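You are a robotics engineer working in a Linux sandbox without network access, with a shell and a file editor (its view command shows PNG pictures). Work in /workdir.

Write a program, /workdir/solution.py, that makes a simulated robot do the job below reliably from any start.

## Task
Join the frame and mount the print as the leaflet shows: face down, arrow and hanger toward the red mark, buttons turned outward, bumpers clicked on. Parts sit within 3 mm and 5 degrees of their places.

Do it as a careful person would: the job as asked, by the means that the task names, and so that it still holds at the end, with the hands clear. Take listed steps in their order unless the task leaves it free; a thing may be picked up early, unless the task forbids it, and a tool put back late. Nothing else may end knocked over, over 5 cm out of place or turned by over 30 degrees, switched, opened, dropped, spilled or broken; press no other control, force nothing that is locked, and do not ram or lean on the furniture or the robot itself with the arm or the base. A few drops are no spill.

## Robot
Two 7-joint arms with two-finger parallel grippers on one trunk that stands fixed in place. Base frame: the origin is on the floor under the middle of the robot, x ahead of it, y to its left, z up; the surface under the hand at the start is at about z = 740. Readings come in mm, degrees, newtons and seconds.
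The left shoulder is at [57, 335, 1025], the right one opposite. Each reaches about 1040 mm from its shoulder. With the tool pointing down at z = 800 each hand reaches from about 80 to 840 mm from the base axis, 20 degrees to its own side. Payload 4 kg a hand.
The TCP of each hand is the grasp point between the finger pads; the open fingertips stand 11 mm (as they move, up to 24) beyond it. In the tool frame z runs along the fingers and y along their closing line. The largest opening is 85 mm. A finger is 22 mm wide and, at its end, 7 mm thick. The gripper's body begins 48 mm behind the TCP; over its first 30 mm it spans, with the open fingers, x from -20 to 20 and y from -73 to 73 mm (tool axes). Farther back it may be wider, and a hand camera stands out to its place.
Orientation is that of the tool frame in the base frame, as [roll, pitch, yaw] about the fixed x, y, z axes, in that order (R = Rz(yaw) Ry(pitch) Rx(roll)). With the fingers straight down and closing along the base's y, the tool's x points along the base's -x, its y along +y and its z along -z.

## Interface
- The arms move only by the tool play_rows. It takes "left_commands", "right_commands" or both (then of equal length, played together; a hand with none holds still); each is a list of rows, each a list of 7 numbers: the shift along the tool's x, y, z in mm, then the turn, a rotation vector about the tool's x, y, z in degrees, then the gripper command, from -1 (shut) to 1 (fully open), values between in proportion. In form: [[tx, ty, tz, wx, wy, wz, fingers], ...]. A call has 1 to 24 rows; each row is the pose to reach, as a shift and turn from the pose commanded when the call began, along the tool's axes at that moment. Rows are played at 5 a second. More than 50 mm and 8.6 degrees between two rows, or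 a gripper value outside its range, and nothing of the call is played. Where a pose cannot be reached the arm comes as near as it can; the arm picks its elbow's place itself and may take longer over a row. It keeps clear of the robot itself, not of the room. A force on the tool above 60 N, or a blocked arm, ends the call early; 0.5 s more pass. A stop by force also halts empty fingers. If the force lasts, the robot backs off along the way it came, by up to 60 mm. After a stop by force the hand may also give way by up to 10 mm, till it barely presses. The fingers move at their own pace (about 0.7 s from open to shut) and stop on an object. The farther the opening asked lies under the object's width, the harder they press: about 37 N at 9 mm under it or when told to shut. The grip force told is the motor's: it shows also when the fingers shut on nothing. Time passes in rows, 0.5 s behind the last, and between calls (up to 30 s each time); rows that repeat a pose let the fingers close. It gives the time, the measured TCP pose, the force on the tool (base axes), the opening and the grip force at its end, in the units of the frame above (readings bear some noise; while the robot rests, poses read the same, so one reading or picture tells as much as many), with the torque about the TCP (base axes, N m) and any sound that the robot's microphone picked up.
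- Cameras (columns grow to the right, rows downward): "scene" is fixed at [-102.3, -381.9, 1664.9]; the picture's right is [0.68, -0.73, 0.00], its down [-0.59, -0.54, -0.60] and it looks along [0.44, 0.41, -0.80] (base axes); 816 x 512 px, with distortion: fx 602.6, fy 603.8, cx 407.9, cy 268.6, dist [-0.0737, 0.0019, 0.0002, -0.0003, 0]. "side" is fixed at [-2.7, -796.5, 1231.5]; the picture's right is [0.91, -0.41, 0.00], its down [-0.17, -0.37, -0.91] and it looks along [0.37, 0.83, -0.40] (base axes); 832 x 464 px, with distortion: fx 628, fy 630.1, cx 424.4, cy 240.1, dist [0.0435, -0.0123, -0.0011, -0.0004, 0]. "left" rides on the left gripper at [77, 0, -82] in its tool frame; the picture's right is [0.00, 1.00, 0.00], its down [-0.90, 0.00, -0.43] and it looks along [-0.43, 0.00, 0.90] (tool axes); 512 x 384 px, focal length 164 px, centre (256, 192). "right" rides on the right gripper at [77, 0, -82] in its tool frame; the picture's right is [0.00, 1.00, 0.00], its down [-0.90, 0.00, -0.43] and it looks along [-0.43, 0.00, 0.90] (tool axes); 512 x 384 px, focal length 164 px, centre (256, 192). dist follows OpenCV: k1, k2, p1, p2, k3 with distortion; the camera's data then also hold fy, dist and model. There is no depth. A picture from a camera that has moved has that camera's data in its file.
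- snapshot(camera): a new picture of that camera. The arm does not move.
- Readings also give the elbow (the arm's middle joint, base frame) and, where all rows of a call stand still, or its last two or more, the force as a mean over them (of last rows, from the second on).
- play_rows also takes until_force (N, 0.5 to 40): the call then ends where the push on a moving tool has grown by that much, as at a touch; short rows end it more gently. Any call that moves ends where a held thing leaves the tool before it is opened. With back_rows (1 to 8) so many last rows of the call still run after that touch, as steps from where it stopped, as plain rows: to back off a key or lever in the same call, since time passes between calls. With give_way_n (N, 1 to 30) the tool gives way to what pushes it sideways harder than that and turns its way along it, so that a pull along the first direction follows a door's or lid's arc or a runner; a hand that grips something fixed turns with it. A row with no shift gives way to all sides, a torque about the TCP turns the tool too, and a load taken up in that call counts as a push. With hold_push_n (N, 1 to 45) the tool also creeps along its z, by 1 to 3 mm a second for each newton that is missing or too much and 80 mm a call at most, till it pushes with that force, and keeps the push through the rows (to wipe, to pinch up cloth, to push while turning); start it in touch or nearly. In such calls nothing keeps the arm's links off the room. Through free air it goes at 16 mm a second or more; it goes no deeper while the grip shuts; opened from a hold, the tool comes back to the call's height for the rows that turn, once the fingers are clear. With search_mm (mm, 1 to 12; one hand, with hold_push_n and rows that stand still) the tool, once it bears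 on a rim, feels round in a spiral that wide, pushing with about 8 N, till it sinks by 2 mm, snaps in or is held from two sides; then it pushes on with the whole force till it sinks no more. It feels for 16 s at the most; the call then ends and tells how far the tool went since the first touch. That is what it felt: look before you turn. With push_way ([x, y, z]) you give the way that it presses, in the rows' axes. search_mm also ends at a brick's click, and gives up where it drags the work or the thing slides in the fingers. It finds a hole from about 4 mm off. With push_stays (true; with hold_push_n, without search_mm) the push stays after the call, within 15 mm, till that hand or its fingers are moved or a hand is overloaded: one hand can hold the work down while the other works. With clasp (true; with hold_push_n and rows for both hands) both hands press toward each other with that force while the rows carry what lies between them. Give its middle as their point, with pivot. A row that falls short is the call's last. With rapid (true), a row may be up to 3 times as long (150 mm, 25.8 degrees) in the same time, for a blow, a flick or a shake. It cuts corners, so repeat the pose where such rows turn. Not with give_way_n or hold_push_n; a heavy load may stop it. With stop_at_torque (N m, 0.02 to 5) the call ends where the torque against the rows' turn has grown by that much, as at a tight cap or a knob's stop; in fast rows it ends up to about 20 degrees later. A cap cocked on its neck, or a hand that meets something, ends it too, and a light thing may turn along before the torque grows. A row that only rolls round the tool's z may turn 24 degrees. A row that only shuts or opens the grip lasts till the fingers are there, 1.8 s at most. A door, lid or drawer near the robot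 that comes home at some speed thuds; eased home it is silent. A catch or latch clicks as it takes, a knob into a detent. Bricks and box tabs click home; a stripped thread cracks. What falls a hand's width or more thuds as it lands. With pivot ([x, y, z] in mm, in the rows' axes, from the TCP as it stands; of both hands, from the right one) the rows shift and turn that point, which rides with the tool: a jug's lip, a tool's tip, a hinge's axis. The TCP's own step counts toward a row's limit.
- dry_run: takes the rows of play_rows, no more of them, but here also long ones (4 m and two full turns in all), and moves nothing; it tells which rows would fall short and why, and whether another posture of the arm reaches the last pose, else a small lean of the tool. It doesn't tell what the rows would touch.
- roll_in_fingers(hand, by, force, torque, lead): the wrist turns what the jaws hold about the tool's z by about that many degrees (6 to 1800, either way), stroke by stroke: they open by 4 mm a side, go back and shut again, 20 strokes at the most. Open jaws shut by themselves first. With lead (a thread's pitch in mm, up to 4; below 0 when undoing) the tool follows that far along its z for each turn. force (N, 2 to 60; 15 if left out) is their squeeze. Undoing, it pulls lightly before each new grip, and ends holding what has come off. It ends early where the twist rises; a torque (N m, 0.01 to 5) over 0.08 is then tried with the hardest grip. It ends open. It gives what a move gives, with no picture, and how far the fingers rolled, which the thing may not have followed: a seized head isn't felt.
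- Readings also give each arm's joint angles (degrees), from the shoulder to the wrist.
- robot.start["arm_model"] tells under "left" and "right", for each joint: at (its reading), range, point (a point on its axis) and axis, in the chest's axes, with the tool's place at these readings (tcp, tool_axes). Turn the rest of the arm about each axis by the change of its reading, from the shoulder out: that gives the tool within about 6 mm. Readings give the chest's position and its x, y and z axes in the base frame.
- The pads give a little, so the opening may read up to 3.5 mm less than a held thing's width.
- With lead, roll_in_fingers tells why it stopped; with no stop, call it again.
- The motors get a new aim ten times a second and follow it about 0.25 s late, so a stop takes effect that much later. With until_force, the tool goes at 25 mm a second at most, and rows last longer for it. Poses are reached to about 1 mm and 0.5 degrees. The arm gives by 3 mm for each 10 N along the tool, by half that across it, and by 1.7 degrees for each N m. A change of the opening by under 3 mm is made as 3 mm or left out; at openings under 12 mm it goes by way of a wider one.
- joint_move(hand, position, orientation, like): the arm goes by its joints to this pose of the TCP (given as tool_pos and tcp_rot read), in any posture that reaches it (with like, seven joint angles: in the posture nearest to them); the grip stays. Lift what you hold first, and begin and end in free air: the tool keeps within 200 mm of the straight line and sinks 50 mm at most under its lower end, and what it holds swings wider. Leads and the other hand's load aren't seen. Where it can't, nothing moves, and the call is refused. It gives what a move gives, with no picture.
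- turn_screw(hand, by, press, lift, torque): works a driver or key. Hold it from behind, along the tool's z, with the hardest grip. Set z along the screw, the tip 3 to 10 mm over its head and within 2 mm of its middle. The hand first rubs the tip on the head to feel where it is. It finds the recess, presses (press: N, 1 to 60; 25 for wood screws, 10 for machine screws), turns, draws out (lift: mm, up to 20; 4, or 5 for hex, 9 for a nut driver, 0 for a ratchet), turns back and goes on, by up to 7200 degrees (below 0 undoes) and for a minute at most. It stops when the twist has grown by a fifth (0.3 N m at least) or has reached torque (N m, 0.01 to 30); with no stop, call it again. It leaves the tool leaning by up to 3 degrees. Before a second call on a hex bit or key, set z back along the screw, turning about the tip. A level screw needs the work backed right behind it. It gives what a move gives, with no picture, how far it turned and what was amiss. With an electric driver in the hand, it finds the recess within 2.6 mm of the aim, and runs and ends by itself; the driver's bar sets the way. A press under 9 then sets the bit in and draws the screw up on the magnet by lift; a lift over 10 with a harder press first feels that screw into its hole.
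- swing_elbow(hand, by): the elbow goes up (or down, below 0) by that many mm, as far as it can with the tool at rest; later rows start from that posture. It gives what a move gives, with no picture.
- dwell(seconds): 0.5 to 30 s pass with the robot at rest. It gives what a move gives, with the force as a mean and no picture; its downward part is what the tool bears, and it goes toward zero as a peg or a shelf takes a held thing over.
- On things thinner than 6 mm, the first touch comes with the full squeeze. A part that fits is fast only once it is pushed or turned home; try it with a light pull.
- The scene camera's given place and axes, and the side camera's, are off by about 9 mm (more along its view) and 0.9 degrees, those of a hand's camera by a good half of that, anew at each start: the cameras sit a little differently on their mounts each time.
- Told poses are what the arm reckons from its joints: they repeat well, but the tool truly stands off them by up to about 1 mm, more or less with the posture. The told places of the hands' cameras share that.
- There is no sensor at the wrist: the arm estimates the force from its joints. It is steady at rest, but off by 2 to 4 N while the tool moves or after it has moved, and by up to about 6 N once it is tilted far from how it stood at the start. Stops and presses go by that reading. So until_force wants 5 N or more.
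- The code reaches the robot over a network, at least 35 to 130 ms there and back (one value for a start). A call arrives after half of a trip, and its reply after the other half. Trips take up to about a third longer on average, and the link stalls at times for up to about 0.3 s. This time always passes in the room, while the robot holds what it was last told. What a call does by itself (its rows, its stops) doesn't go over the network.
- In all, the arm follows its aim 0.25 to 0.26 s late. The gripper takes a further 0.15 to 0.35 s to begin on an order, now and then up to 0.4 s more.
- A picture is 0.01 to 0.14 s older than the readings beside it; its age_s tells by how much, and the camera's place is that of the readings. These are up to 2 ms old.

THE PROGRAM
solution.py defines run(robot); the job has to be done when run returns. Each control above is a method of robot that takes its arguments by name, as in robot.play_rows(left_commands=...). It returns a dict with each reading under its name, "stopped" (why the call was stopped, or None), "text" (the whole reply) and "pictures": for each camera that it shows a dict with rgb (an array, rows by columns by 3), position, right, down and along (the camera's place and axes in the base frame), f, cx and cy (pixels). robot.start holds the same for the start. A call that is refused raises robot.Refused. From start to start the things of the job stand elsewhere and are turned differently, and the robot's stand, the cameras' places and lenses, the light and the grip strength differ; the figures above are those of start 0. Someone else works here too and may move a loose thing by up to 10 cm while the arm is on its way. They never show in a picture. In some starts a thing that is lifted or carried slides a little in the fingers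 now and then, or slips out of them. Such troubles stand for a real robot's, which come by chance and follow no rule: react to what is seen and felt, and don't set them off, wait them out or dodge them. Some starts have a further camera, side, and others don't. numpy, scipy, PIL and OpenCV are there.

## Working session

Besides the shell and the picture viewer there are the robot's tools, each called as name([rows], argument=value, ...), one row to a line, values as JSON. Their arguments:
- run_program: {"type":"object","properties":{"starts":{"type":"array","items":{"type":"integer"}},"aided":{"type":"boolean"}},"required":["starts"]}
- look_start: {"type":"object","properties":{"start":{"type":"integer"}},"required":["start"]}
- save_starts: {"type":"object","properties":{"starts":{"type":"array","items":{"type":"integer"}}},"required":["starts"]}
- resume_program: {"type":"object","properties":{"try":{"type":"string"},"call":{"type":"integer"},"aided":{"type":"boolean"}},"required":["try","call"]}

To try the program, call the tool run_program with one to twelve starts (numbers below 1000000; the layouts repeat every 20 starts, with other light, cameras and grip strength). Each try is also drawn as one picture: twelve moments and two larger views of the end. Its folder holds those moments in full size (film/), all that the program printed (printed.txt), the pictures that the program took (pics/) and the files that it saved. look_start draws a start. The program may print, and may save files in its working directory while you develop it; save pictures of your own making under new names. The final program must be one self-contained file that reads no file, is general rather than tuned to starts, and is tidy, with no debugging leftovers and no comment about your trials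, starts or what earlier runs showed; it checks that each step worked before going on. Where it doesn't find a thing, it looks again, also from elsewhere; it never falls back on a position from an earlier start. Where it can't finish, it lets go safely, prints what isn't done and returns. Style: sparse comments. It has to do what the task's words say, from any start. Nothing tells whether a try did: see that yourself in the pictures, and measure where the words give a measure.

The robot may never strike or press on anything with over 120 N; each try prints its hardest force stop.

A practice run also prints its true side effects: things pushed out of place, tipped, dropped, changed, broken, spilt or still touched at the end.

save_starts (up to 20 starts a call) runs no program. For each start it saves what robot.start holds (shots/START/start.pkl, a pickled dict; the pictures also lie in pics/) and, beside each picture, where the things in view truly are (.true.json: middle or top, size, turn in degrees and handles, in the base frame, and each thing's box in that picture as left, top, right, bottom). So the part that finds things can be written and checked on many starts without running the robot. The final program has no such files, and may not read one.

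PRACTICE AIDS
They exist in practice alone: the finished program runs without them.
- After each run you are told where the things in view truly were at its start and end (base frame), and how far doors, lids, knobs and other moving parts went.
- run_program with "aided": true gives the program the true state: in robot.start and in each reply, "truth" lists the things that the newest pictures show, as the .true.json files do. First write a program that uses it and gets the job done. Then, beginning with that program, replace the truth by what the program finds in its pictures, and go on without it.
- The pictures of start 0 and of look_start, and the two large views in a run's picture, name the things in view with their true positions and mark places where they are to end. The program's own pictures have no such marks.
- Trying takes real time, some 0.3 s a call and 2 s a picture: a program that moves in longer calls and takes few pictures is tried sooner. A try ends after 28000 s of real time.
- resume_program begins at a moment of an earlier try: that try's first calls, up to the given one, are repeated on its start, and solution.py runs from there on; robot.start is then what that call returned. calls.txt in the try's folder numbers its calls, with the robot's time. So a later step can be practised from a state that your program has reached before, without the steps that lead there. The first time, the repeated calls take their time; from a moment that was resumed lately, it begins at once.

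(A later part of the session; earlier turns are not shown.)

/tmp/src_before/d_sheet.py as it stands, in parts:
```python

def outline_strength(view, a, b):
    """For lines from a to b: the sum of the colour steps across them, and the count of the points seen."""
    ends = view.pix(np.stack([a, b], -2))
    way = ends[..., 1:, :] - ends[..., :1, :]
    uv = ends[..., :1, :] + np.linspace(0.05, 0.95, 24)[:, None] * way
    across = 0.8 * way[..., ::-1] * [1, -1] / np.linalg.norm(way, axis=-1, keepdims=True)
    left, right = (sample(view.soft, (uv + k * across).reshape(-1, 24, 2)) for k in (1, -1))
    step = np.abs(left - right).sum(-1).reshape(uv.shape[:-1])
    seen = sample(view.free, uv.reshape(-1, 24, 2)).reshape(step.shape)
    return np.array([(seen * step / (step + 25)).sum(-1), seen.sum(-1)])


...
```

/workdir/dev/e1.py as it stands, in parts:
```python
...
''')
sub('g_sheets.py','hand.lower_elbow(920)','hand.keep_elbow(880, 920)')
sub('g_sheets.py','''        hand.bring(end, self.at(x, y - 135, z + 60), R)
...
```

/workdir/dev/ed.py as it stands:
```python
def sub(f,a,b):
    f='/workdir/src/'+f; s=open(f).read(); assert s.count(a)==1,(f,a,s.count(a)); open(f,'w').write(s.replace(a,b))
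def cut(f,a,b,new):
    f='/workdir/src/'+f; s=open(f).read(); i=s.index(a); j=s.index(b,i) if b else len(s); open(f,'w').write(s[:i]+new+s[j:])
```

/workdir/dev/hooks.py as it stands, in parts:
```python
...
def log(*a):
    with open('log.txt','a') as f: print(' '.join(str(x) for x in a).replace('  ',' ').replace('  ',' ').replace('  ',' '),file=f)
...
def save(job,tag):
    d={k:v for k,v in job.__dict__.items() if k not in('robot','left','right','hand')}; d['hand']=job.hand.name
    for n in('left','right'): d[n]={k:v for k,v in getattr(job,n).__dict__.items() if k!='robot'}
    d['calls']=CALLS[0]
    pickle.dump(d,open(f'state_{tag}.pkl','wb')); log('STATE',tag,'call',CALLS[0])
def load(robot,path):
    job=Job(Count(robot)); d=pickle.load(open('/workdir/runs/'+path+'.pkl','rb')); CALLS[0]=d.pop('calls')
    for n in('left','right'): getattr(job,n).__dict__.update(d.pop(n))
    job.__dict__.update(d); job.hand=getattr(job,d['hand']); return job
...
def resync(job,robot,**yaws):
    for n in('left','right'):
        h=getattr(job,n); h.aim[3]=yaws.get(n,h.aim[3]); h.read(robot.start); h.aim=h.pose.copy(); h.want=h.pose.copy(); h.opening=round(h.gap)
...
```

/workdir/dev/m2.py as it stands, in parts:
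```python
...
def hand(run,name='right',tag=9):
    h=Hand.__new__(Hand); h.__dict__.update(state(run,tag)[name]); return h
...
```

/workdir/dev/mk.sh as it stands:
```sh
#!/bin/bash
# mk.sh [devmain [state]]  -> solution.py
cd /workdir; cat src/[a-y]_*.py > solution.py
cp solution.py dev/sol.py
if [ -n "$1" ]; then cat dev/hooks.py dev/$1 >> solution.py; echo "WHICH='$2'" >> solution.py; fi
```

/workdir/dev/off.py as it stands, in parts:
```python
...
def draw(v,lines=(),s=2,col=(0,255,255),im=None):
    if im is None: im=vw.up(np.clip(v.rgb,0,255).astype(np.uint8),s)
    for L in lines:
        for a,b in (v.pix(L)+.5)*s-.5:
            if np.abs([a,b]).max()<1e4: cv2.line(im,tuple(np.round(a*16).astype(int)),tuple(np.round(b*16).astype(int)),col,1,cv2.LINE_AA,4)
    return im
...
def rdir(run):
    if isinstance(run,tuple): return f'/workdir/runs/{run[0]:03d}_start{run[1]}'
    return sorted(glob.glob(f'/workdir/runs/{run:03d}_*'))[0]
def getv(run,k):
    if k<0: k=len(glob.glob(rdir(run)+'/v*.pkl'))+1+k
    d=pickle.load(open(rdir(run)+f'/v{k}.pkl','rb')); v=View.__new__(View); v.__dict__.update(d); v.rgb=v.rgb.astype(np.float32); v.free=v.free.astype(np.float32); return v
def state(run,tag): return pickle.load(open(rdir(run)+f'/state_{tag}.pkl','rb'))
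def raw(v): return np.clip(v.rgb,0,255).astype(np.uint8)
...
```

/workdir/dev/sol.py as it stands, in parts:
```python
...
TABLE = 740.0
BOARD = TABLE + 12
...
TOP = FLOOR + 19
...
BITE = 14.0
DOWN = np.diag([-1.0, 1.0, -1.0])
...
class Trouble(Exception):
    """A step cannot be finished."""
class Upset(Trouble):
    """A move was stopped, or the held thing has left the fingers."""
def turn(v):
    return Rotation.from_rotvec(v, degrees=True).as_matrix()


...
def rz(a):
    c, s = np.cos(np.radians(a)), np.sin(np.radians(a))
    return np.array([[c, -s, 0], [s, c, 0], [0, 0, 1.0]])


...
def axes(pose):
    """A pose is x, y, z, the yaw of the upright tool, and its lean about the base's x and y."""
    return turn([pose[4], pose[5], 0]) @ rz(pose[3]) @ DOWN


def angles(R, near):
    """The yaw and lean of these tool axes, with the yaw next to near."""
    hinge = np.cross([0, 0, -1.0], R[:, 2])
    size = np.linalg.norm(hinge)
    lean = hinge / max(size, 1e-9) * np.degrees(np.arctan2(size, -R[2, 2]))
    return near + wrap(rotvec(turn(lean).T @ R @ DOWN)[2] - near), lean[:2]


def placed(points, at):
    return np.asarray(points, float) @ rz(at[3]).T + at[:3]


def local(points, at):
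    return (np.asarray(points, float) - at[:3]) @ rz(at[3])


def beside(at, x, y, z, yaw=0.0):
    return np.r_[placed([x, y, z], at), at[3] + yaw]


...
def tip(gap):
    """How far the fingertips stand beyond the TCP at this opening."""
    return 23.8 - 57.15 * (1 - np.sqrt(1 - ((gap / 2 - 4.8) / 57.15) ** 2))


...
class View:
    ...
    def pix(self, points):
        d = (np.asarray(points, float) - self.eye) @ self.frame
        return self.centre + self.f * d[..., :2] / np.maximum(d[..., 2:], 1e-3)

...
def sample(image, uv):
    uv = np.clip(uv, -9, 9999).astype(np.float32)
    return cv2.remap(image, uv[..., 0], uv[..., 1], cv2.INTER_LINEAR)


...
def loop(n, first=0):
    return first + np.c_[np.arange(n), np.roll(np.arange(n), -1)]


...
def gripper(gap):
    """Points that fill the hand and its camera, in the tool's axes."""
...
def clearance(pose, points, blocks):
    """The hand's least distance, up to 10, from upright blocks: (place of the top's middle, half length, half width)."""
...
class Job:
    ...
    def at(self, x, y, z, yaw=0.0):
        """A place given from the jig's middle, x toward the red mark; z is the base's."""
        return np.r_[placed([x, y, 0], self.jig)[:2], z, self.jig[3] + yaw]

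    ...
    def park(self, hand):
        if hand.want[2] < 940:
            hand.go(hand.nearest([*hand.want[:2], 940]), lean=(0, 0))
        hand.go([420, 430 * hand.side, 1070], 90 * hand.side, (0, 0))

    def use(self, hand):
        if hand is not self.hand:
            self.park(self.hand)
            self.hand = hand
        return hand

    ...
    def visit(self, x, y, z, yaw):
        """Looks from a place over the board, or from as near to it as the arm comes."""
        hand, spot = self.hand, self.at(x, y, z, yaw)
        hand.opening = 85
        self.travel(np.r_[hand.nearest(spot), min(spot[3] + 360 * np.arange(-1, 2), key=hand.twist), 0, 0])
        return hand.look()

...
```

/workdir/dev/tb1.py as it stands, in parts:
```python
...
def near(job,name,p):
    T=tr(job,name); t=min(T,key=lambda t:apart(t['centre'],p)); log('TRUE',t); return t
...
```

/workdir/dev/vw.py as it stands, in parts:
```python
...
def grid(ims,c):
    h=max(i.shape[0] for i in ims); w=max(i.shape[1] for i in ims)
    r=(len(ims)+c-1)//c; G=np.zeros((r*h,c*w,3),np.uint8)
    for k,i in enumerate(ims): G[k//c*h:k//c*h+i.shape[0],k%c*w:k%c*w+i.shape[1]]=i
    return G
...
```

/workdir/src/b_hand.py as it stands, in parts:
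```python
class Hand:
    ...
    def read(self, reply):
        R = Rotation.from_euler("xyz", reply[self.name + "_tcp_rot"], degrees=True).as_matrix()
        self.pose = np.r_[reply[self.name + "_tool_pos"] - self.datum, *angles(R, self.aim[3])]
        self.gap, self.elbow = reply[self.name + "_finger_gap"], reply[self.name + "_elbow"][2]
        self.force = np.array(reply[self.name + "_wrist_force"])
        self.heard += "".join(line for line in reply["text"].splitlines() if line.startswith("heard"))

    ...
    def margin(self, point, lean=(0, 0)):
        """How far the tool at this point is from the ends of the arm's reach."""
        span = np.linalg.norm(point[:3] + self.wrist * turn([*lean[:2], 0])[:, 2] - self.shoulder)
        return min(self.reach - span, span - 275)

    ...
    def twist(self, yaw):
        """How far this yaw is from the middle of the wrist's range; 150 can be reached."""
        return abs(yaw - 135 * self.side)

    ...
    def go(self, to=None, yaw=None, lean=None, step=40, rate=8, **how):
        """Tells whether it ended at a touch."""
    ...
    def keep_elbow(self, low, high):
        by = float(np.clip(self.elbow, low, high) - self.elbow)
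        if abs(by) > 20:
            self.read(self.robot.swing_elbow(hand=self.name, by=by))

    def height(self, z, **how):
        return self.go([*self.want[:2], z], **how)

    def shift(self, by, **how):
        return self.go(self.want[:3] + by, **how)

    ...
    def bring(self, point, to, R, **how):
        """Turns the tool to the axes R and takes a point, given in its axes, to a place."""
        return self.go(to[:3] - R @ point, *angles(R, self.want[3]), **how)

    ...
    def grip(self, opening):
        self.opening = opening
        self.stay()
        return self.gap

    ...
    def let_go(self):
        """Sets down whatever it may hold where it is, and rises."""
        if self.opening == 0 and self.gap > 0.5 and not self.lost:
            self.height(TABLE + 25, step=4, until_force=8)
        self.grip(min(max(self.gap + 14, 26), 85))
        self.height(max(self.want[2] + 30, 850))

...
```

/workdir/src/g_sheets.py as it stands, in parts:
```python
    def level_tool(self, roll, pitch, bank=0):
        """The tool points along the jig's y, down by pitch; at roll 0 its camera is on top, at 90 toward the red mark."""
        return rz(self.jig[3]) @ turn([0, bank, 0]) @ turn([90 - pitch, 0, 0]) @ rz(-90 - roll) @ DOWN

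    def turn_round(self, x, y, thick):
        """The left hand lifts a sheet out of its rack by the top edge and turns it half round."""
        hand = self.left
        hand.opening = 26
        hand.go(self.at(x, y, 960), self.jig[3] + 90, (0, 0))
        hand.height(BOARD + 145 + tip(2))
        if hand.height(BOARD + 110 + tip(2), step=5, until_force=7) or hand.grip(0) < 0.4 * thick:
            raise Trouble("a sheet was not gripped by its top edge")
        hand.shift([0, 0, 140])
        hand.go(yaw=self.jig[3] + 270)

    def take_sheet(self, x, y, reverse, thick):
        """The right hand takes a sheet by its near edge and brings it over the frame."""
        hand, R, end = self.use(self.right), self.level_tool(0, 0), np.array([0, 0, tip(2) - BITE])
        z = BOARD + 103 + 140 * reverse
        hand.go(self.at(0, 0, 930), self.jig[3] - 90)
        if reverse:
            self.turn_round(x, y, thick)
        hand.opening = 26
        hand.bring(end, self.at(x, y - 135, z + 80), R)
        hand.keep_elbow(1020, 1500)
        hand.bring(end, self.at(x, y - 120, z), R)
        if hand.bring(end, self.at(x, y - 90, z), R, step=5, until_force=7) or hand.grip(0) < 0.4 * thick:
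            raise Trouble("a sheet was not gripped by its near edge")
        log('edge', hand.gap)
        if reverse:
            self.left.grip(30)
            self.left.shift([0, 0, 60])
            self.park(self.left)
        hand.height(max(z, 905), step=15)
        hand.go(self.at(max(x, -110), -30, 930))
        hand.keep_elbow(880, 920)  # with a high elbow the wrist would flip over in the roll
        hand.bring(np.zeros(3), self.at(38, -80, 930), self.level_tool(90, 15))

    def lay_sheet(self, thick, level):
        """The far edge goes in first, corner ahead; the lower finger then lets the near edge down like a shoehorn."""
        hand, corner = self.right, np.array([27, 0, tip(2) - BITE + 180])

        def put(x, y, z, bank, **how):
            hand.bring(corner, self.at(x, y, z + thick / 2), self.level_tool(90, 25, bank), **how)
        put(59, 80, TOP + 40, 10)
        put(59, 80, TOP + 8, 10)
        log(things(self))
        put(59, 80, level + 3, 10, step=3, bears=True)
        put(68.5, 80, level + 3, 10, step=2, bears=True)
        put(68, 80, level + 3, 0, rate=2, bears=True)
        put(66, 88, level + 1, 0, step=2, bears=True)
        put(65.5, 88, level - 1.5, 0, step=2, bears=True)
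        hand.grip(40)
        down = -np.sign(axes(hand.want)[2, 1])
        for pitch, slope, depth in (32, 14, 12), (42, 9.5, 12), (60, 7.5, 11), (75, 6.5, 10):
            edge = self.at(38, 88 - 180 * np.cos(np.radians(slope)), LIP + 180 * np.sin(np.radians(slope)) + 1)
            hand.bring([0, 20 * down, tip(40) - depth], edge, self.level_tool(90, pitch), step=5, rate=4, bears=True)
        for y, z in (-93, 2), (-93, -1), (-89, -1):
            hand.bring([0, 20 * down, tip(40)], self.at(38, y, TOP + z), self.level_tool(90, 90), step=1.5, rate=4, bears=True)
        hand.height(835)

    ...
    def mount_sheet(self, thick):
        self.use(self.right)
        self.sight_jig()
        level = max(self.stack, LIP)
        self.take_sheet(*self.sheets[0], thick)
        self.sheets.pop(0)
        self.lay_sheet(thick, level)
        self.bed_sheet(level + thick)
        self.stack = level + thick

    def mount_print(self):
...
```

```bash
cd /workdir; f(){ sed -E 's/err \[[^]]*\]//; s/ T \[[^]]*\]//; s/ F \[[^]]*\]//' | cut -c1-150; }; grep -E "^#|!!" runs/051_start46/log.txt | grep -E " (90|75)\. +-?[0-9.]+ ?\] err" | f; grep -c leant runs/051_start46/log.txt; echo; for s in 41 42 44 48 56; do grep -E "^#[0-9]+ r .* 930\. .* (90|75)\. +-?[0-9.]+ ?\] err" runs/047_start$s/log.txt | sed -E 's/.* q //' | tr '\n' ' '; echo; done
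```

```text
#462 r [302.16 101.95 935. -90.1 90. -0.15]  gap 26.4 el 896 q [-22 109 -79 136 9 -26 103]
#464 r [302.19 116.95 855. -90.1 90. -0.15]  gap 26.4 el 925 q [-18 104 -59 128 56 -31 62]
#465 r [302.24 146.95 855. -90.1 90. -0.15]  gap 26.4 el 931 {'until_force': 7} q [-12 104 -60 126 52 -34 63]
#466 r [302.24 146.95 855. -90.1 90. -0.15]  gap 2.0 el 927 {'bears': True} q [-12 104 -60 126 53 -34 63]
#467 r [302.24 146.95 905. -90.1 90. -0.15]  gap 2.0 el 986 q [-11 96 -63 130 46 -36 62]
#468 r [357.59 -78. 930. -90.1 90. -0.15]  gap 2.0 el 872 q [-60 112 -84 130 44 23 65]
#469 r [ 505.51 -128.24 930. -180.1 75. -0.12]  gap 2.0 el 1087 q [-52 82 -76 104 1 38 6]
#502 r [389.19 102.55 935. -90.11 90. -0.18]  gap 26.1 el 949 q [-26 101 -78 122 41 -9 64]
#504 r [389.22 117.55 855. -90.11 90. -0.18]  gap 26.1 el 929 q [-22 104 -66 116 80 -17 32]
#505 r [389.28 147.55 855. -90.11 90. -0.18]  gap 26.1 el 938 {'until_force': 7} q [-17 103 -66 113 74 -20 36]
#506 r [389.28 147.55 855. -90.11 90. -0.18]  gap 1.7 el 938 {'bears': True} q [-17 103 -66 113 74 -20 36]
#507 r [389.28 147.55 905. -90.11 90. -0.18]  gap 1.7 el 996 q [-16 95 -67 117 65 -23 38]
#508 r [388.83 -77.83 930. -90.11 90. -0.18]  gap 1.7 el 813 q [-57 121 -95 125 58 35 51]
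#510 r [ 505.56 -128.06 930. -180.11 75. -0.15]  gap 1.7 el 1098 q [-51 81 -74 103 -4 38 10]
0

[-41 104 -77 130 40 -1 68] [-39 80 -74 105 -9 25 11] [-41 105 -80 125 29 5 79] [-38 76 -69 105 -20 27 21] [-38 103 -83 109 9 18 96] [-37 73 -65 105 -32 30 31] [-32 100 -84 91 0 30 102] [-38 75 -68 106 -25 27 26] 
[-37 98 -66 139 53 -18 59] [-41 75 -68 116 -32 20 33] [-41 104 -75 134 27 -5 84] [-41 77 -70 116 -26 20 28] [-40 103 -80 119 4 10 103] [-40 73 -66 116 -40 22 41] [-36 100 -81 103 -5 22 108] [-41 77 -70 115 -25 20 28] 
[ -8 80 -51 133 58 -50 41] [-27 80 -74 113 -33 7 32] [-21 102 -76 128 28 -19 80] [-27 80 -73 112 -36 8 34] [-24 105 -83 114 3 -1 103] [-26 77 -70 112 -53 10 50] [-22 101 -83 98 -9 14 111] [-27 80 -74 112 -35 8 33] 
[-22 101 -76 125 34 -17 73] [-25 77 -69 104 -35 17 31] [-23 104 -80 120 26 -9 81] [-25 78 -71 103 -27 16 24] [-23 104 -85 105 5 8 100] [-24 75 -67 103 -41 18 36] [-20 100 -84 88 -7 22 108] [-25 78 -70 103 -30 16 26] 
[-41 104 -77 130 45 -2 64] [-40 81 -75 106 -5 25 8] [-40 106 -81 125 46 6 62] [-40 82 -76 106 -3 25 6] [-38 107 -87 110 25 18 81] [-38 76 -69 106 -21 26 21] [-32 103 -87 92 9 30 95] [-37 73 -65 106 -32 29 31] 
```

```bash
cd /workdir/dev; python3 - <<'E'
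from ed import *
sub('g_sheets.py','hand.go(self.at(max(x, -110), -30, 930))','hand.go(self.at(max(x, -110), -15, 955))')
E
cat >> hooks.py <<'E'
def sheet_truth(job,pat,cam='scene'):
    o=job.hand.robot.snapshot(camera=cam); J=np.r_[job.jig[:2],0]
    for t in o.get('truth',[]):
        if pat in t['name'] and 'button ' not in t['name']+' ': print(t['name'],np.round(np.array(t['centre'])-J).astype(int).tolist(),t.get('yaw'),t.get('tilt'),t.get('foot_top_z'))
E
cat > t10.py <<'E'
def run(robot):
    job=load(robot,'047_start35/state_5' if robot.start['time_s']>884.5 and robot.start['time_s']<885.5 else '047_start55/state_5'); resync(job,robot,left=90,right=-90)
    job.left.opening=30; job.left.shift([0,0,10]); job.park(job.right); job.hand=job.left
    for yaw in 90,0,180,270: job.visit(6,295,960,yaw)
    sheet_truth(job,'print','left'); save(job,'x')
E
cd ..; dev/mk.sh t10.py; sed -n 617,619p runs/047_start55/calls.txt
```

```text
617 860.4 s play_rows
618 861.7 s play_rows
619 862.4 s play_rows
```

resume_program(try="047_start35", call=628, aided=true)

```text
start 35: the program ran to its end; ended at 910 s after 17 calls; force stops 0; side effects: none; picture: runs/052_start35/film.png
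truly, at the start (base frame, mm): long moulding middle [569.0, -258.0, 760.0], turned 77.0 degrees; long moulding middle [355.0, -200.0, 761.0], turned -90.0 degrees; short moulding middle [408.0, -148.0, 761.0], turned 91.0 degrees; short moulding middle [269.0, -289.0, 761.0], turned 65.0 degrees; butterfly key middle [331.0, 259.0, 758.0], turned 0.0 degrees; butterfly key middle [279.0, 186.0, 758.0], turned -25.0 degrees; butterfly key middle [268.0, 16.0, 758.0], turned 50.0 degrees; butterfly key middle [550.0, 13.0, 758.0], turned 10.0 degrees; acrylic sheet middle [252.0, 395.0, 817.0], turned -90.0 degrees; large window mount middle [338.0, 395.0, 817.0], turned -90.0 degrees; river print middle [423.0, 395.0, 817.0], turned 90.0 degrees; buttoned back middle [508.0, 395.0, 817.0], turned -90.0 degrees; wall bumper middle [260.0, 155.0, 757.0], turned 27.0 degrees; wall bumper middle [264.0, 91.0, 757.0], turned 163.0 degrees; upper right frame button middle [504.0, 353.0, 871.0], turned to -0.0 degrees (shut 90.0, open 0.0); right frame button middle [505.0, 316.0, 815.0], turned to -0.0 degrees (shut 90.0, open 0.0)
truly, at the end (base frame, mm): long moulding middle [341.0, 100.0, 771.0], turned -90.0 degrees; long moulding middle [495.0, 100.0, 771.0], turned 90.0 degrees; short moulding middle [418.0, 202.0, 771.0], turned -180.0 degrees; short moulding middle [418.0, -2.0, 771.0], turned 0.0 degrees; butterfly key middle [499.0, -6.0, 775.0], turned 46.0 degrees; butterfly key middle [337.0, 206.0, 775.0], turned 45.0 degrees; butterfly key middle [499.0, 206.0, 775.0], turned 134.0 degrees; butterfly key middle [337.0, -6.0, 775.0], turned 134.0 degrees; acrylic sheet middle [418.0, 101.0, 768.0], turned -90.0 degrees; large window mount middle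 [418.0, 101.0, 770.0], turned -90.0 degrees; river print middle [356.0, 393.0, 771.0], turned 90.0 degrees; buttoned back middle [507.0, 395.0, 817.0], turned -90.0 degrees; wall bumper middle [260.0, 155.0, 757.0], turned 27.0 degrees; wall bumper middle [264.0, 91.0, 757.0], turned 163.0 degrees; upper left frame button middle [503.0, 433.0, 871.0], turned to -0.0 degrees (shut 90.0, open 0.0); upper right frame button middle [503.0, 353.0, 871.0], turned to -0.0 degrees (shut 90.0, open 0.0)
truly, parts that move: upper right frame button turns from 90 (shut) to 0 (open) degrees: -0 at the start, -0 to -0 on the way, -0 at the end; right frame button turns from 90 (shut) to 0 (open) degrees: -0 at the start, -0 to -0 on the way, -0 at the end; upper left frame button turns from 90 (shut) to 0 (open) degrees: -0 at the start, -0 to -0 on the way, -0 at the end
river print [-62, 294, 771] 90.0 0 [770.0, 771.0]
```

resume_program(try="047_start55", call=618, aided=true)

```text
start 55: the program ran to its end; ended at 886 s after 17 calls; force stops 0; side effects: none; picture: runs/053_start55/film.png
truly, at the start (base frame, mm): long moulding middle [569.0, -258.0, 760.0], turned 77.0 degrees; long moulding middle [355.0, -200.0, 761.0], turned -90.0 degrees; short moulding middle [408.0, -148.0, 761.0], turned 91.0 degrees; short moulding middle [269.0, -289.0, 761.0], turned 65.0 degrees; butterfly key middle [331.0, 259.0, 758.0], turned 0.0 degrees; butterfly key middle [279.0, 186.0, 758.0], turned -25.0 degrees; butterfly key middle [268.0, 16.0, 758.0], turned 50.0 degrees; butterfly key middle [550.0, 13.0, 758.0], turned 10.0 degrees; acrylic sheet middle [252.0, 395.0, 817.0], turned -90.0 degrees; large window mount middle [338.0, 395.0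, 817.0], turned -90.0 degrees; river print middle [423.0, 395.0, 817.0], turned 90.0 degrees; buttoned back middle [507.0, 395.0, 817.0], turned -90.0 degrees; wall bumper middle [260.0, 155.0, 757.0], turned 27.0 degrees; wall bumper middle [264.0, 91.0, 757.0], turned 163.0 degrees; upper right frame button middle [504.0, 353.0, 871.0], turned to -0.0 degrees (shut 90.0, open 0.0); right frame button middle [505.0, 316.0, 815.0], turned to -0.0 degrees (shut 90.0, open 0.0)
truly, at the end (base frame, mm): long moulding middle [340.0, 99.0, 771.0], turned -90.0 degrees; long moulding middle [495.0, 100.0, 771.0], turned 90.0 degrees; short moulding middle [418.0, 202.0, 771.0], turned -180.0 degrees; short moulding middle [418.0, -2.0, 771.0], turned 0.0 degrees; butterfly key middle [499.0, -6.0, 775.0], turned 45.0 degrees; butterfly key middle [337.0, 206.0, 775.0], turned 46.0 degrees; butterfly key middle [499.0, 206.0, 775.0], turned 135.0 degrees; butterfly key middle [337.0, -6.0, 775.0], turned 139.0 degrees; acrylic sheet middle [417.0, 101.0, 768.0], turned -90.0 degrees; large window mount middle [417.0, 101.0, 770.0], turned -90.0 degrees; river print middle [421.0, 395.0, 827.0], turned 90.0 degrees; buttoned back middle [507.0, 395.0, 817.0], turned -90.0 degrees; wall bumper middle [260.0, 155.0, 757.0], turned 27.0 degrees; wall bumper middle [264.0, 91.0, 757.0], turned 163.0 degrees; upper left frame button middle [503.0, 433.0, 871.0], turned to -0.0 degrees (shut 90.0, open 0.0); upper right frame button middle [503.0, 353.0, 871.0], turned to -0.0 degrees (shut 90.0, open 0.0)
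truly, parts that move: upper right frame button turns from 90 (shut) to 0 (open) degrees: -0 at the start, -0 to -0 on the way, -0 at the end; right frame button turns from 90 (shut) to 0 (open) degrees: -0 at the start, -0 to -0 on the way, 0 at the end; upper left frame button turns from 90 (shut) to 0 (open) degrees: -0 at the start, -0 to -0 on the way, -0 at the end
river print [2, 294, 827] 90.0 89 [752.0, 902.0]
```

```bash
cd /workdir/dev; cat > ofall.py <<'E'
from off import *
ims=[raw(getv(r,k)) for r in (52,53) for k in (1,2,3,4)]
vw.save('a',vw.grid([i[:300,56:456] for i in ims],4))
E
python3 ofall.py
```

```text
(no output)
```

View /workdir/view/a.png

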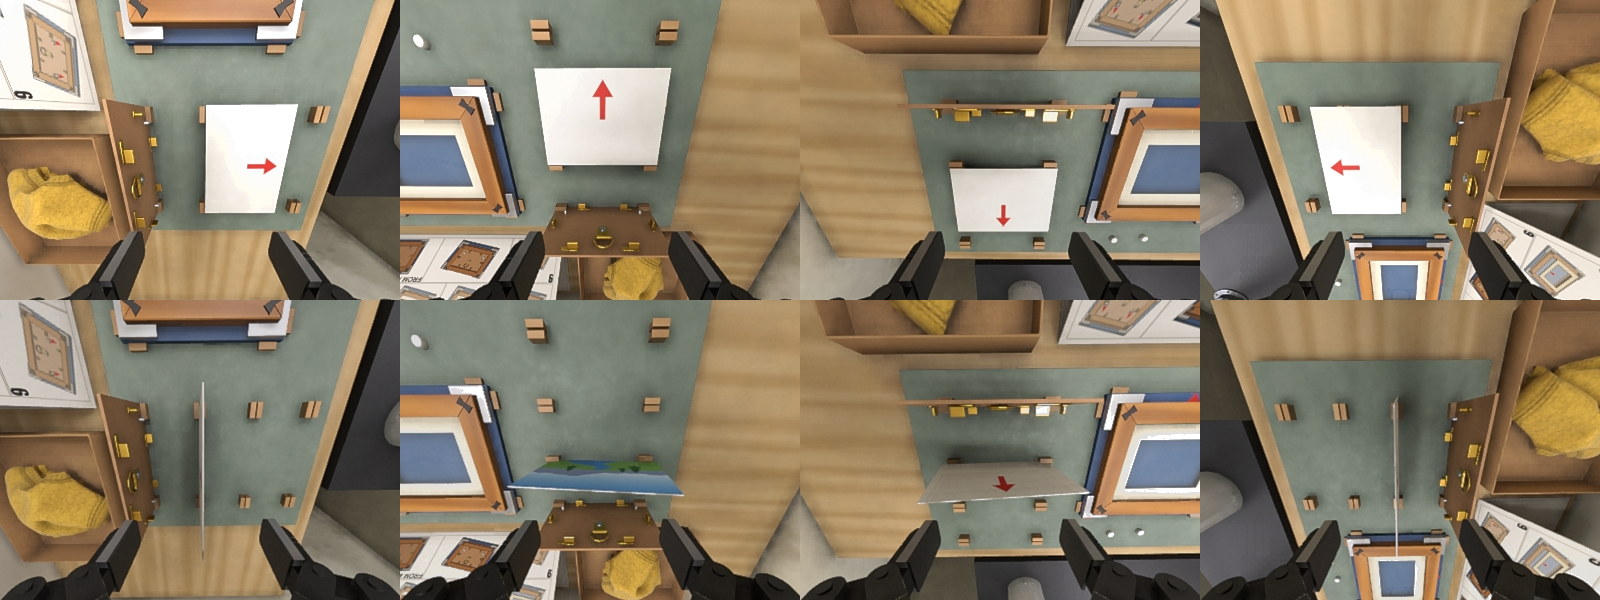

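```bash
cd /workdir/dev; cat >> ../src/d_sheet.py <<'E'


def ridges(view, blur):
    """How clearly an edge passes each pixel, as a vector at twice the angle of its normal."""
    u, v = (cv2.Sobel(view.soft, cv2.CV_32F, *order, scale=1 / 8) for order in ((1, 0), (0, 1)))
    weight = view.free / ((u * u + v * v).sum(2) + 60)
    return cv2.GaussianBlur(np.dstack([(u * u - v * v).sum(2) * weight, 2 * (u * v).sum(2) * weight]), (0, 0), blur)


def sheet_axes(poses):
    """The normal, the long way and the short way of sheets given by their middle and three angles."""
    return Rotation.from_euler("ZXY", poses[..., 3:], degrees=True).as_matrix()


def sheet_scores(views, images, poses):
    corners = poses[:, None, :3] + SHEET @ sheet_axes(poses).transpose(0, 2, 1)
    sides = 0
    for view, image in zip(views, images):
        a = view.pix(corners)
        way = np.roll(a, -1, 1) - a
        uv = a[:, :, None] + np.linspace(0.08, 0.92, 10)[:, None] * way[:, :, None]
        twice = 2 * np.arctan2(way[..., 1], way[..., 0])
        along = sample(image, uv.reshape(len(poses), -1, 2)).reshape(uv.shape).mean(2)
        sides -= (along[..., 0] * np.cos(twice) + along[..., 1] * np.sin(twice)) / len(views)
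    return np.sqrt(np.maximum(sides, 0) + 0.01).mean(1) ** 2


def find_loose_sheet(views, poses, taken):
    """Lets each guessed pose climb to the outline of a sheet; gives the best that is at none of the taken places, and its score."""
    rng = np.random.default_rng(0)
    for blur, count in (5, 1500), (3, 500), (1.5, 120), (0.6, 30):
        score = partial(sheet_scores, views, [ridges(view, blur) for view in views])
        poses = poses[(np.linalg.norm(poses[:, None, :3] - taken, axis=2) > 22).all(1)]
        poses = poses[np.argsort(-score(poses))[:count]]
        best = score(poses)
        for _ in range(30000 // count + 25):
            tries = poses + rng.normal(size=poses.shape) * rng.uniform(0, blur, (len(poses), 1)) * [2, 2, 2, 1.3, 1.3, 1.8]
            scores = score(tries)
            poses[scores > best], best = tries[scores > best], np.maximum(scores, best)
    return poses[best.argmax()], best.max()


def resting_poses(near, count=30000):
    """Guesses for a sheet that has fallen near a point."""
    poses = np.random.default_rng(0).uniform([-130, -130, TABLE, -90, -20, -90], [130, 130, TOP + 5, 90, 20, 90], (count, 6))
    poses[:, :2] += near[:2]
    poses[:, 2] += np.abs(sheet_axes(poses)[:, 2]) @ SHEET.max(0)
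    return poses
E
python3 - <<'E'
from ed import *
sub('d_sheet.py','''
def outline_strength(view''','''
SHEET = np.array([[0, -90, -65], [0, 90, -65], [0, 90, 65], [0, -90, 65]])


def outline_strength(view''')
E
cd ..; dev/mk.sh t10.py; cd dev; cat > ofall.py <<'E'
from off import *
import sys
ims=[]
for r in map(int,sys.argv[1:]):
    S=state(r,'x'); J=S['jig']; vs=[getv(r,k) for k in (-4,-3,-2,-1)]
    at=lambda x,y,z: np.r_[placed([x,y,0],J)[:2],z]
    taken=np.array([at(0,0,775)]+[at(x,y,BOARD+65) for x,y,_ in S['sheets'][1:]])
    t=time.time(); p,s=find_loose_sheet(vs,resting_poses(vs[0].pose),taken)
    print(r,p-np.r_[J[:2],0,0,0,0],round(s,2),round(time.time()-t,1),open(rdir(r)+'/printed.txt').read().strip())
    C=p[:3]+SHEET@sheet_axes(p).T
    ims+=[draw(v,[C[loop(4)]],1,(255,0,255))[:300,56:456] for v in vs]
vw.save('a',vw.grid(ims,4))
E
python3 ofall.py 52 53; python3 -c "
import pickle;print(pickle.load(open('../shots/0/start.pkl','rb'))['arm_model']['right']['range'])"
```

```text
52 [-62.22 294.1  773.     0.33  -0.28  90.08] 0.98 2.2 river print [-62, 294, 771] 90.0 0 [770.0, 771.0]
53 [  2.26 295.26 824.84   0.04   7.42  -0.81] 0.71 2.2 river print [2, 294, 827] 90.0 89 [752.0, 902.0]
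[[-175.0, 175.0], [-126.0, 126.0], [-175.0, 175.0], [2.0, 145.0], [-175.0, 175.0], [-117.0, 117.0], [-175.0, 175.0]]
```

```bash
cd /workdir/dev; cat > e2.py <<'E'
from ed import *
cut('g_sheets.py','    def turn_round(','    def lay_sheet(','''    def grip_edge(self, hand, edge, R, bite, thick):
        hand.bring([0, 0, tip(2) + 16], edge, R)
        if hand.bring([0, 0, tip(2) - bite], edge, R, step=5, until_force=7) or hand.grip(0) < 0.4 * thick:
            raise Upset("a sheet was not gripped by its edge")
        log('edge', hand.gap)

    def grip_top(self, top, thick):
        self.left.opening = 26
        self.left.go(top + [0, 0, 78, 0], top[3] + 90, (0, 0))
        self.grip_edge(self.left, top, axes(self.left.want), 20, thick)

    def sight_fallen(self, near, upper):
        """The middle and axes of a fallen sheet. Its top edge is toward upper, or where it has toppled to."""
        self.use(self.left)
        taken = np.array([self.at(x, y, BOARD + 65)[:3] for x, y, _ in self.sheets] + [self.at(0, 0, self.stack)[:3]])
        x, y, _ = local(near, self.jig)
        for dx in 0, -70, 70:
            views = [self.visit(min(x + dx, 40), y, 960, yaw) for yaw in (0, 90, 180, 270)]
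            pose, score = find_loose_sheet(views, resting_poses(self.at(x + dx, y, 0)), taken)
            log('fallen', local(pose[:3], self.jig), pose[3:], score)
            if score > 0.4:
                _, long, top = sheet_axes(pose).T
                long, top = long * np.sign(long[1]), top * np.sign(top @ (upper + np.r_[(pose[:3] - near)[:2] / 100, 0]))
                return pose[:3], np.c_[np.cross(long, top), long, top]
        raise Trouble("a sheet that had slipped was not found")

    def plan_scoop(self, middle, S):
        """How the right hand can get a finger under the near edge: its pitch, its axes in the sheet's, and the edge's point."""
        hand, up = self.right, np.sign(S[2, 0])
        blocks = self.blocks() + [(self.at(-30, 0, BOARD), 172, 440), (self.at(0, 0, TABLE), 999, 999)]
        for pitch, along, roll in product((0, 12, 24, 32, 40, 48), (30, 15, 0, 45, -15, -30, -45), (0, 180)):
            G, edge = turn([90, 0, 0]) @ rz(-90 - roll) @ DOWN, np.array([0, -90, along])
            R = S @ turn([0, 0, up * pitch]) @ G
            pose = np.r_[middle + S @ edge + R @ (G.T @ [8 * up, 0, 0] - [0, 0, tip(2) - BITE]), *angles(R, -90 - roll)]
            if hand.twist(pose[3]) < 135 and hand.margin(pose, pose[4:]) > 0 and clearance(pose, gripper(26), blocks) > 3:
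                return up * pitch, G, edge, pose
        raise Trouble("a sheet that had slipped lies where no finger gets under it")

    def recover_sheet(self, near, upper, top, thick):
        """The right hand lifts a fallen sheet by its near edge, about the far one, and hands it upright to the left."""
        middle, S = self.sight_fallen(near, upper)
        pitch, G, edge, pose = self.plan_scoop(middle, S)
        log('scoop', pitch, edge, pose)
        hand, R, end = self.use(self.right), axes(pose), np.array([0, 0, tip(2) - BITE])
        hand.opening = 26
        hand.go(self.at(0, 0, 960), self.jig[3] - 90)
        hand.go(np.r_[(pose[:3] - 45 * R[:, 2])[:2], 960], pose[3], pose[4:])
        hand.keep_elbow(1020, 1500)
        hand.go(pose[:3] - 45 * R[:, 2])
        if hand.go(pose, step=4, until_force=7):
            raise Upset("a sheet was not gripped by its edge")
        far = middle + S @ (edge * [1, -1, 1])
        for share in 0.2, 0.4, 0.7, 1:
            hand.bring(end, far - S @ turn([0, 0, pitch * share]) @ [0, 180, 0], R, step=8, bears=True)
            if share == 0.2:
                hand.grip(0)
        log('scooped', hand.gap)
        if not 0.4 * thick < hand.gap < thick + 2:
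            raise Upset("a sheet was not gripped by its edge")
        hand.height(hand.want[2] + 25, step=15)
        hand.shift([0, -30, 1010 - hand.want[2]])
        hand.bring(end, beside(top, 0, -90, edge[2] - 25), rz(top[3]) @ G)
        hand.shift([0, 0, -40])
        self.grip_top(top, thick)
        hand.grip(26)
        hand.shift([0, -60, 0])

    def take_sheet(self, x, y, passed, thick):
        """The right hand takes a sheet by its near edge, from its rack or from the left hand, and brings it over the frame."""
        hand, R, z = self.right, self.level_tool(0, 0), BOARD + 103 + 140 * passed
        hand.opening = 26
        hand.bring([0, 0, tip(2) - BITE], self.at(x, y - 135, z + 80), R)
        hand.keep_elbow(1020, 1500)
        self.grip_edge(hand, self.at(x, y - 90, z), R, BITE, thick)
        if passed:
            self.left.grip(30)
            self.left.shift([0, 0, 60])
            self.park(self.left)
        hand.height(max(z, 905), step=15)
        hand.go(self.at(max(x, -110), -15, 955))
        hand.keep_elbow(880, 920)  # with a high elbow the wrist would flip over in the roll
        hand.bring(np.zeros(3), self.at(38, -80, 930), self.level_tool(90, 15))

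    def fetch_sheet(self, thick):
        """A sheet that stands the wrong way round is first lifted and turned by the left hand."""
        (x, y, reverse), fell = self.sheets.pop(0), None
        for _ in range(4):
            try:
                self.use(self.right).go(self.at(0, 0, 930), self.jig[3] - 90)
                if fell:
                    self.recover_sheet(*fell, self.at(x, y, BOARD + 270), thick)
                elif reverse:
                    self.grip_top(self.at(x, y, BOARD + 130), thick)
                    self.left.shift([0, 0, 140])
                passed = bool(fell or reverse)
                if reverse:
                    self.left.go(yaw=self.jig[3] + 270)
                    reverse = False
                return self.take_sheet(x, y, passed, thick)
            except Upset:
                hand = self.left if self.left.opening == 0 else self.right
                reverse = reverse and self.left.pose[3] < self.jig[3] + 180
                R = axes(hand.pose)
                fell = hand.pose[:3] + 95 * R[:, 2], R[:, 0] * np.sign(R[2, 0] + 0.5) if hand is self.right else -R[:, 2]
                for hand in hand, self.right, self.left:
                    hand.let_go()
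                    self.park(hand)
        raise Trouble("a sheet could not be brought to the frame")

''')
sub('g_sheets.py','''        self.take_sheet(*self.sheets[0], thick)
        self.sheets.pop(0)
        self.lay_sheet(thick, level)
''','''        self.fetch_sheet(thick)
        try:
            self.lay_sheet(thick, level)
        except Upset:
            self.right.let_go()
            self.park(self.right)
''')
E
python3 e2.py
cat > t11.py <<'E'
def run(robot):
    job=load(robot,'047_start35/state_5' if 884.5<robot.start['time_s']<885.5 else '047_start55/state_5'); resync(job,robot,left=90,right=-90)
    job.left.opening=0; job.left.lost=True
    once=[1]; _gt=job.grip_top
    def gt(top,thick):
        if once: once.pop(); raise Upset('as it happened')
        sheet_truth(job,'print'); _gt(top,thick)
    job.grip_top=gt
    _ts=job.take_sheet
    def ts(*a): sheet_truth(job,'print'); _ts(*a)
    job.take_sheet=ts
    job.mount_print(); job.park(job.right)
E
cd ..; dev/mk.sh t11.py
```

```text
(no output)
```

resume_program(try="047_start35", call=628, aided=true)

```text
start 35: the program ran to its end; ended at 1050 s after 100 calls; force stops 0; side effects: none; picture: runs/054_start35/film.png
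truly, at the start (base frame, mm): long moulding middle [569.0, -258.0, 760.0], turned 77.0 degrees; long moulding middle [355.0, -200.0, 761.0], turned -90.0 degrees; short moulding middle [408.0, -148.0, 761.0], turned 91.0 degrees; short moulding middle [269.0, -289.0, 761.0], turned 65.0 degrees; butterfly key middle [331.0, 259.0, 758.0], turned 0.0 degrees; butterfly key middle [279.0, 186.0, 758.0], turned -25.0 degrees; butterfly key middle [268.0, 16.0, 758.0], turned 50.0 degrees; butterfly key middle [550.0, 13.0, 758.0], turned 10.0 degrees; acrylic sheet middle [252.0, 395.0, 817.0], turned -90.0 degrees; large window mount middle [338.0, 395.0, 817.0], turned -90.0 degrees; river print middle [423.0, 395.0, 817.0], turned 90.0 degrees; buttoned back middle [508.0, 395.0, 817.0], turned -90.0 degrees; wall bumper middle [260.0, 155.0, 757.0], turned 27.0 degrees; wall bumper middle [264.0, 91.0, 757.0], turned 163.0 degrees; upper right frame button middle [504.0, 353.0, 871.0], turned to -0.0 degrees (shut 90.0, open 0.0); right frame button middle [505.0, 316.0, 815.0], turned to -0.0 degrees (shut 90.0, open 0.0)
truly, at the end (base frame, mm): long moulding middle [341.0, 100.0, 771.0], turned -90.0 degrees; long moulding middle [495.0, 100.0, 771.0], turned 90.0 degrees; short moulding middle [418.0, 202.0, 771.0], turned -180.0 degrees; short moulding middle [418.0, -2.0, 771.0], turned 0.0 degrees; butterfly key middle [499.0, -6.0, 775.0], turned 45.0 degrees; butterfly key middle [337.0, 206.0, 775.0], turned 45.0 degrees; butterfly key middle [499.0, 206.0, 775.0], turned 134.0 degrees; butterfly key middle [337.0, -6.0, 775.0], turned 135.0 degrees; acrylic sheet middle [418.0, 101.0, 768.0], turned -90.0 degrees; large window mount middle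 [418.0, 101.0, 770.0], turned -90.0 degrees; river print middle [417.0, 101.0, 771.0], turned -90.0 degrees; buttoned back middle [508.0, 395.0, 817.0], turned -90.0 degrees; wall bumper middle [260.0, 155.0, 757.0], turned 27.0 degrees; wall bumper middle [264.0, 91.0, 757.0], turned 163.0 degrees; upper left frame button middle [505.0, 433.0, 871.0], turned to -0.0 degrees (shut 90.0, open 0.0); upper right frame button middle [505.0, 353.0, 871.0], turned to -0.0 degrees (shut 90.0, open 0.0)
truly, parts that move: upper right frame button turns from 90 (shut) to 0 (open) degrees: -0 at the start, -0 to -0 on the way, -0 at the end; right frame button turns from 90 (shut) to 0 (open) degrees: -0 at the start, -0 to -0 on the way, 0 at the end; upper left frame button turns from 90 (shut) to 0 (open) degrees: -0 at the start, -0 to -0 on the way, -0 at the end
river print [7, 295, 958] 90.0 90 [892.0, 1023.0]
river print [7, 294, 957] -90.0 90 [892.0, 1023.0]
```

```bash
cd /workdir; f(){ sed -E 's/ T \[[^]]*\]//' | cut -c1-175; }; grep -v VIEW runs/054_start35/log.txt | sed -n '/^fallen/,/^edge/p' | f
```

```text
fallen [ 43.34 294. 51.62] [-0.34 0.28 38.35] 0.7538386883716276
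scoop -0.0 [ 0 -90 30] [ 473.31 293.58 849.62 -128.69 90.28 -0.54]
#649 l [ 420. 430. 1070. 90. 0. 0.] err [-0.09 0.17 -0.3 -0. -0.1 0.1 ] gap 85.3 el 1440 F [-0.1 2.3 -2.2] q [-24 9 -10 92 2 79 104]
#650 r [418.43 99.43 960. -89.96 0. 0. ] err [ 0.67 -0.93 0.7 -0.04 -0.2 -0.1 ] gap 26.0 el 1354 F [0.8 1. 0.4] q [ 42 39 -15 68 10 75 33]
#651 r [ 473.04 248.58 960. -128.69 90.28 -0.54] err [ 1.06 -1.18 1.2 0.04 0.16 -0.01] gap 26.0 el 949 F [-0.1 0.9 0.3] q [ -5 101 -90 95 -13 0 76]
#653 r [ 473.04 248.58 849.41 -128.69 90.28 -0.54] err [ 0.06 -0.28 -0.71 0.06 0.4 0.01] gap 26.0 el 850 F [0.8 2.9 0. ] q [ -5 116 -88 89 -3 6 80]
#654 r [ 473.31 293.58 849.62 -128.69 90.28 -0.54] err [ 0.19 -0.18 -0.43 -0.3 -0.03 0.09] gap 26.0 el 853 F [ 1.1 2. -1. ] {'until_force': 7} q [ 2 115 -91 83 -3 5 79]
#655 r [ 479.58 293.56 844.66 -128.69 90.28 -0.54] err [-0.28 0.24 -0.26 -0.3 -0.03 0.09] gap 26.0 el 852 F [-1.3 2.7 0.2] {'bears': True} q [ 2 115 -91 82 -3 6 79]
#656 r [ 479.58 293.56 844.66 -128.69 90.28 -0.54] err [ 0.22 0.04 -0.56 -0.3 -0.03 0.09] gap 1.3 el 852 F [-0.5 2. 0.7] {'bears': True} q [ 2 115 -91 82 -3 6 79]
#657 r [ 479.58 293.56 844.66 -128.69 90.28 -0.54] err [ 0.22 0.04 -0.36 -0.38 -0.09 -0.03] gap 1.3 el 852 F [-0.5 2. 0.7] {'bears': True} q [ 2 115 -91 82 -3 6 79]
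#658 r [ 479.58 293.56 844.66 -128.69 90.28 -0.54] err [ 0.22 0.04 -0.36 -0.38 -0.09 -0.03] gap 1.3 el 852 F [-0.5 2. 0.6] {'bears': True} q [ 2 115 -91 82 -3 6 79]
#659 r [ 479.58 293.56 844.66 -128.69 90.28 -0.54] err [ 0.12 0.04 -0.46 -0.38 -0.09 -0.03] gap 1.3 el 852 F [-0.4 2. 0.6] {'bears': True} q [ 2 115 -91 82 -3 6 79]
scooped 1.3
#660 r [ 479.58 293.56 869.66 -128.69 90.28 -0.54] err [ 0.02 0.04 -0.56 -0.35 -0.15 0. ] gap 1.3 el 872 F [-1.3 2.5 -1. ] q [ 2 112 -91 84 -4 4 77]
#661 r [ 479.58 263.56 1010. -128.69 90.28 -0.54] err [-0.18 0.34 -0.2 -0.19 -0.34 -0.05] gap 1.3 el 1003 F [0.4 1.9 0.1] q [ -2 94 -90 93 -11 -1 66]
#662 r [ 424.85 294.31 1027. -89.96 90. 0.06] err [-0.35 0.09 -0.3 0.06 -0. 0.1 ] gap 1.3 el 1021 F [ 0.7 2.1 -1.3] q [ 2 91 -90 98 4 -10 88]
#663 r [424.85 294.31 987. -89.96 90. 0.06] err [0.75 0.79 1.3 0.04 0.2 0.1 ] gap 1.3 el 979 F [-0.8 3.2 0.7] q [ 2 97 -89 97 8 -10 90]
#665 l [ 424.79 393.98 1100. 90.04 0. 0. ] err [-0.08 0.19 0.1 0.16 -0. 0. ] gap 26.0 el 1441 F [-0.7 3.4 -2.2] q [-20 8 -12 88 2 84 98]
#666 l [ 424.79 393.98 1061.67 90.04 0. 0. ] err [ 0.32 -0.11 -0.48 0.06 -0. 0. ] gap 26.0 el 1440 F [-0.4 2.7 0. ] q [-20 9 -12 94 2 77 98]
#667 l [ 424.79 393.98 1025.67 90.04 0. 0. ] err [-0.18 -0.31 -0.08 0.06 -0. 0. ] gap 26.0 el 1439 F [0.3 1.2 1. ] {'until_force': 7} q [-20 11 -12 99 2 71 98]
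#668 l [ 424.79 393.98 1025.67 90.04 0. 0. ] err [-0.18 -0.31 0.02 0.06 -0. 0. ] gap 1.3 el 1439 F [0.3 1.2 1.1] {'bears': True} q [-20 11 -12 99 2 71 98]
edge 1.3
```

resume_program(try="047_start55", call=618, aided=true)

```text
start 55: the program crashed; ended at 902 s after 28 calls; force stops 0; side effects: none; picture: runs/055_start55/film.png
truly, at the start (base frame, mm): long moulding middle [569.0, -258.0, 760.0], turned 77.0 degrees; long moulding middle [355.0, -200.0, 761.0], turned -90.0 degrees; short moulding middle [408.0, -148.0, 761.0], turned 91.0 degrees; short moulding middle [269.0, -289.0, 761.0], turned 65.0 degrees; butterfly key middle [331.0, 259.0, 758.0], turned 0.0 degrees; butterfly key middle [279.0, 186.0, 758.0], turned -25.0 degrees; butterfly key middle [268.0, 16.0, 758.0], turned 50.0 degrees; butterfly key middle [550.0, 13.0, 758.0], turned 10.0 degrees; acrylic sheet middle [252.0, 395.0, 817.0], turned -90.0 degrees; large window mount middle [338.0, 395.0, 817.0], turned -90.0 degrees; river print middle [423.0, 395.0, 817.0], turned 90.0 degrees; buttoned back middle [507.0, 395.0, 817.0], turned -90.0 degrees; wall bumper middle [260.0, 155.0, 757.0], turned 27.0 degrees; wall bumper middle [264.0, 91.0, 757.0], turned 163.0 degrees; upper right frame button middle [504.0, 353.0, 871.0], turned to -0.0 degrees (shut 90.0, open 0.0); right frame button middle [505.0, 316.0, 815.0], turned to -0.0 degrees (shut 90.0, open 0.0)
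truly, at the end (base frame, mm): long moulding middle [340.0, 99.0, 771.0], turned -90.0 degrees; long moulding middle [495.0, 100.0, 771.0], turned 90.0 degrees; short moulding middle [418.0, 202.0, 771.0], turned -180.0 degrees; short moulding middle [418.0, -2.0, 771.0], turned 0.0 degrees; butterfly key middle [499.0, -6.0, 775.0], turned 45.0 degrees; butterfly key middle [337.0, 206.0, 775.0], turned 46.0 degrees; butterfly key middle [499.0, 206.0, 775.0], turned 135.0 degrees; butterfly key middle [337.0, -6.0, 775.0], turned 139.0 degrees; acrylic sheet middle [417.0, 101.0, 768.0], turned -90.0 degrees; large window mount middle [417.0, 101.0, 770.0], turned -90.0 degrees; river print middle [421.0, 395.0, 827.0], turned 90.0 degrees; buttoned back middle [507.0, 395.0, 817.0], turned -90.0 degrees; wall bumper middle [260.0, 155.0, 757.0], turned 27.0 degrees; wall bumper middle [264.0, 91.0, 757.0], turned 163.0 degrees; upper left frame button middle [503.0, 433.0, 871.0], turned to -0.0 degrees (shut 90.0, open 0.0); upper right frame button middle [503.0, 353.0, 871.0], turned to -0.0 degrees (shut 90.0, open 0.0)
truly, parts that move: upper right frame button turns from 90 (shut) to 0 (open) degrees: -0 at the start, -0 to -0 on the way, -0 at the end; right frame button turns from 90 (shut) to 0 (open) degrees: -0 at the start, -0 to -0 on the way, -0 at the end; upper left frame button turns from 90 (shut) to 0 (open) degrees: -0 at the start, -0 to -0 on the way, -0 at the end
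Traceback (most recent call last):
  File "solution.py", line 1677, in run
    job.mount_print(); job.park(job.right)
    ~~~~~~~~~~~~~~~^^
  File "solution.py", line 1508, in mount_print
    self.mount_sheet(1)
    ~~~~~~~~~~~~~~~~^^^
  File "solution.py", line 1498, in mount_sheet
    self.fetch_sheet(thick)
    ~~~~~~~~~~~~~~~~^^^^^^^
  File "solution.py", line 1426, in fetch_sheet
    self.recover_sheet(*fell, self.at(x, y, BOARD + 270), thick)
    ~~~~~~~~~~~~~~~~~~^^^^^^^^^^^^^^^^^^^^^^^^^^^^^^^^^^^^^^^^^^
  File "solution.py", line 1377, in recover_sheet
    pitch, G, edge, pose = self.plan_scoop(middle, S)
                           ~~~~~~~~~~~~~~~^^^^^^^^^^^
  File "solution.py", line 1372, in plan_scoop
    raise Trouble("a sheet that had slipped lies where no finger gets under it")
<run_path>.Trouble: a sheet that had slipped lies where no finger gets under it
```

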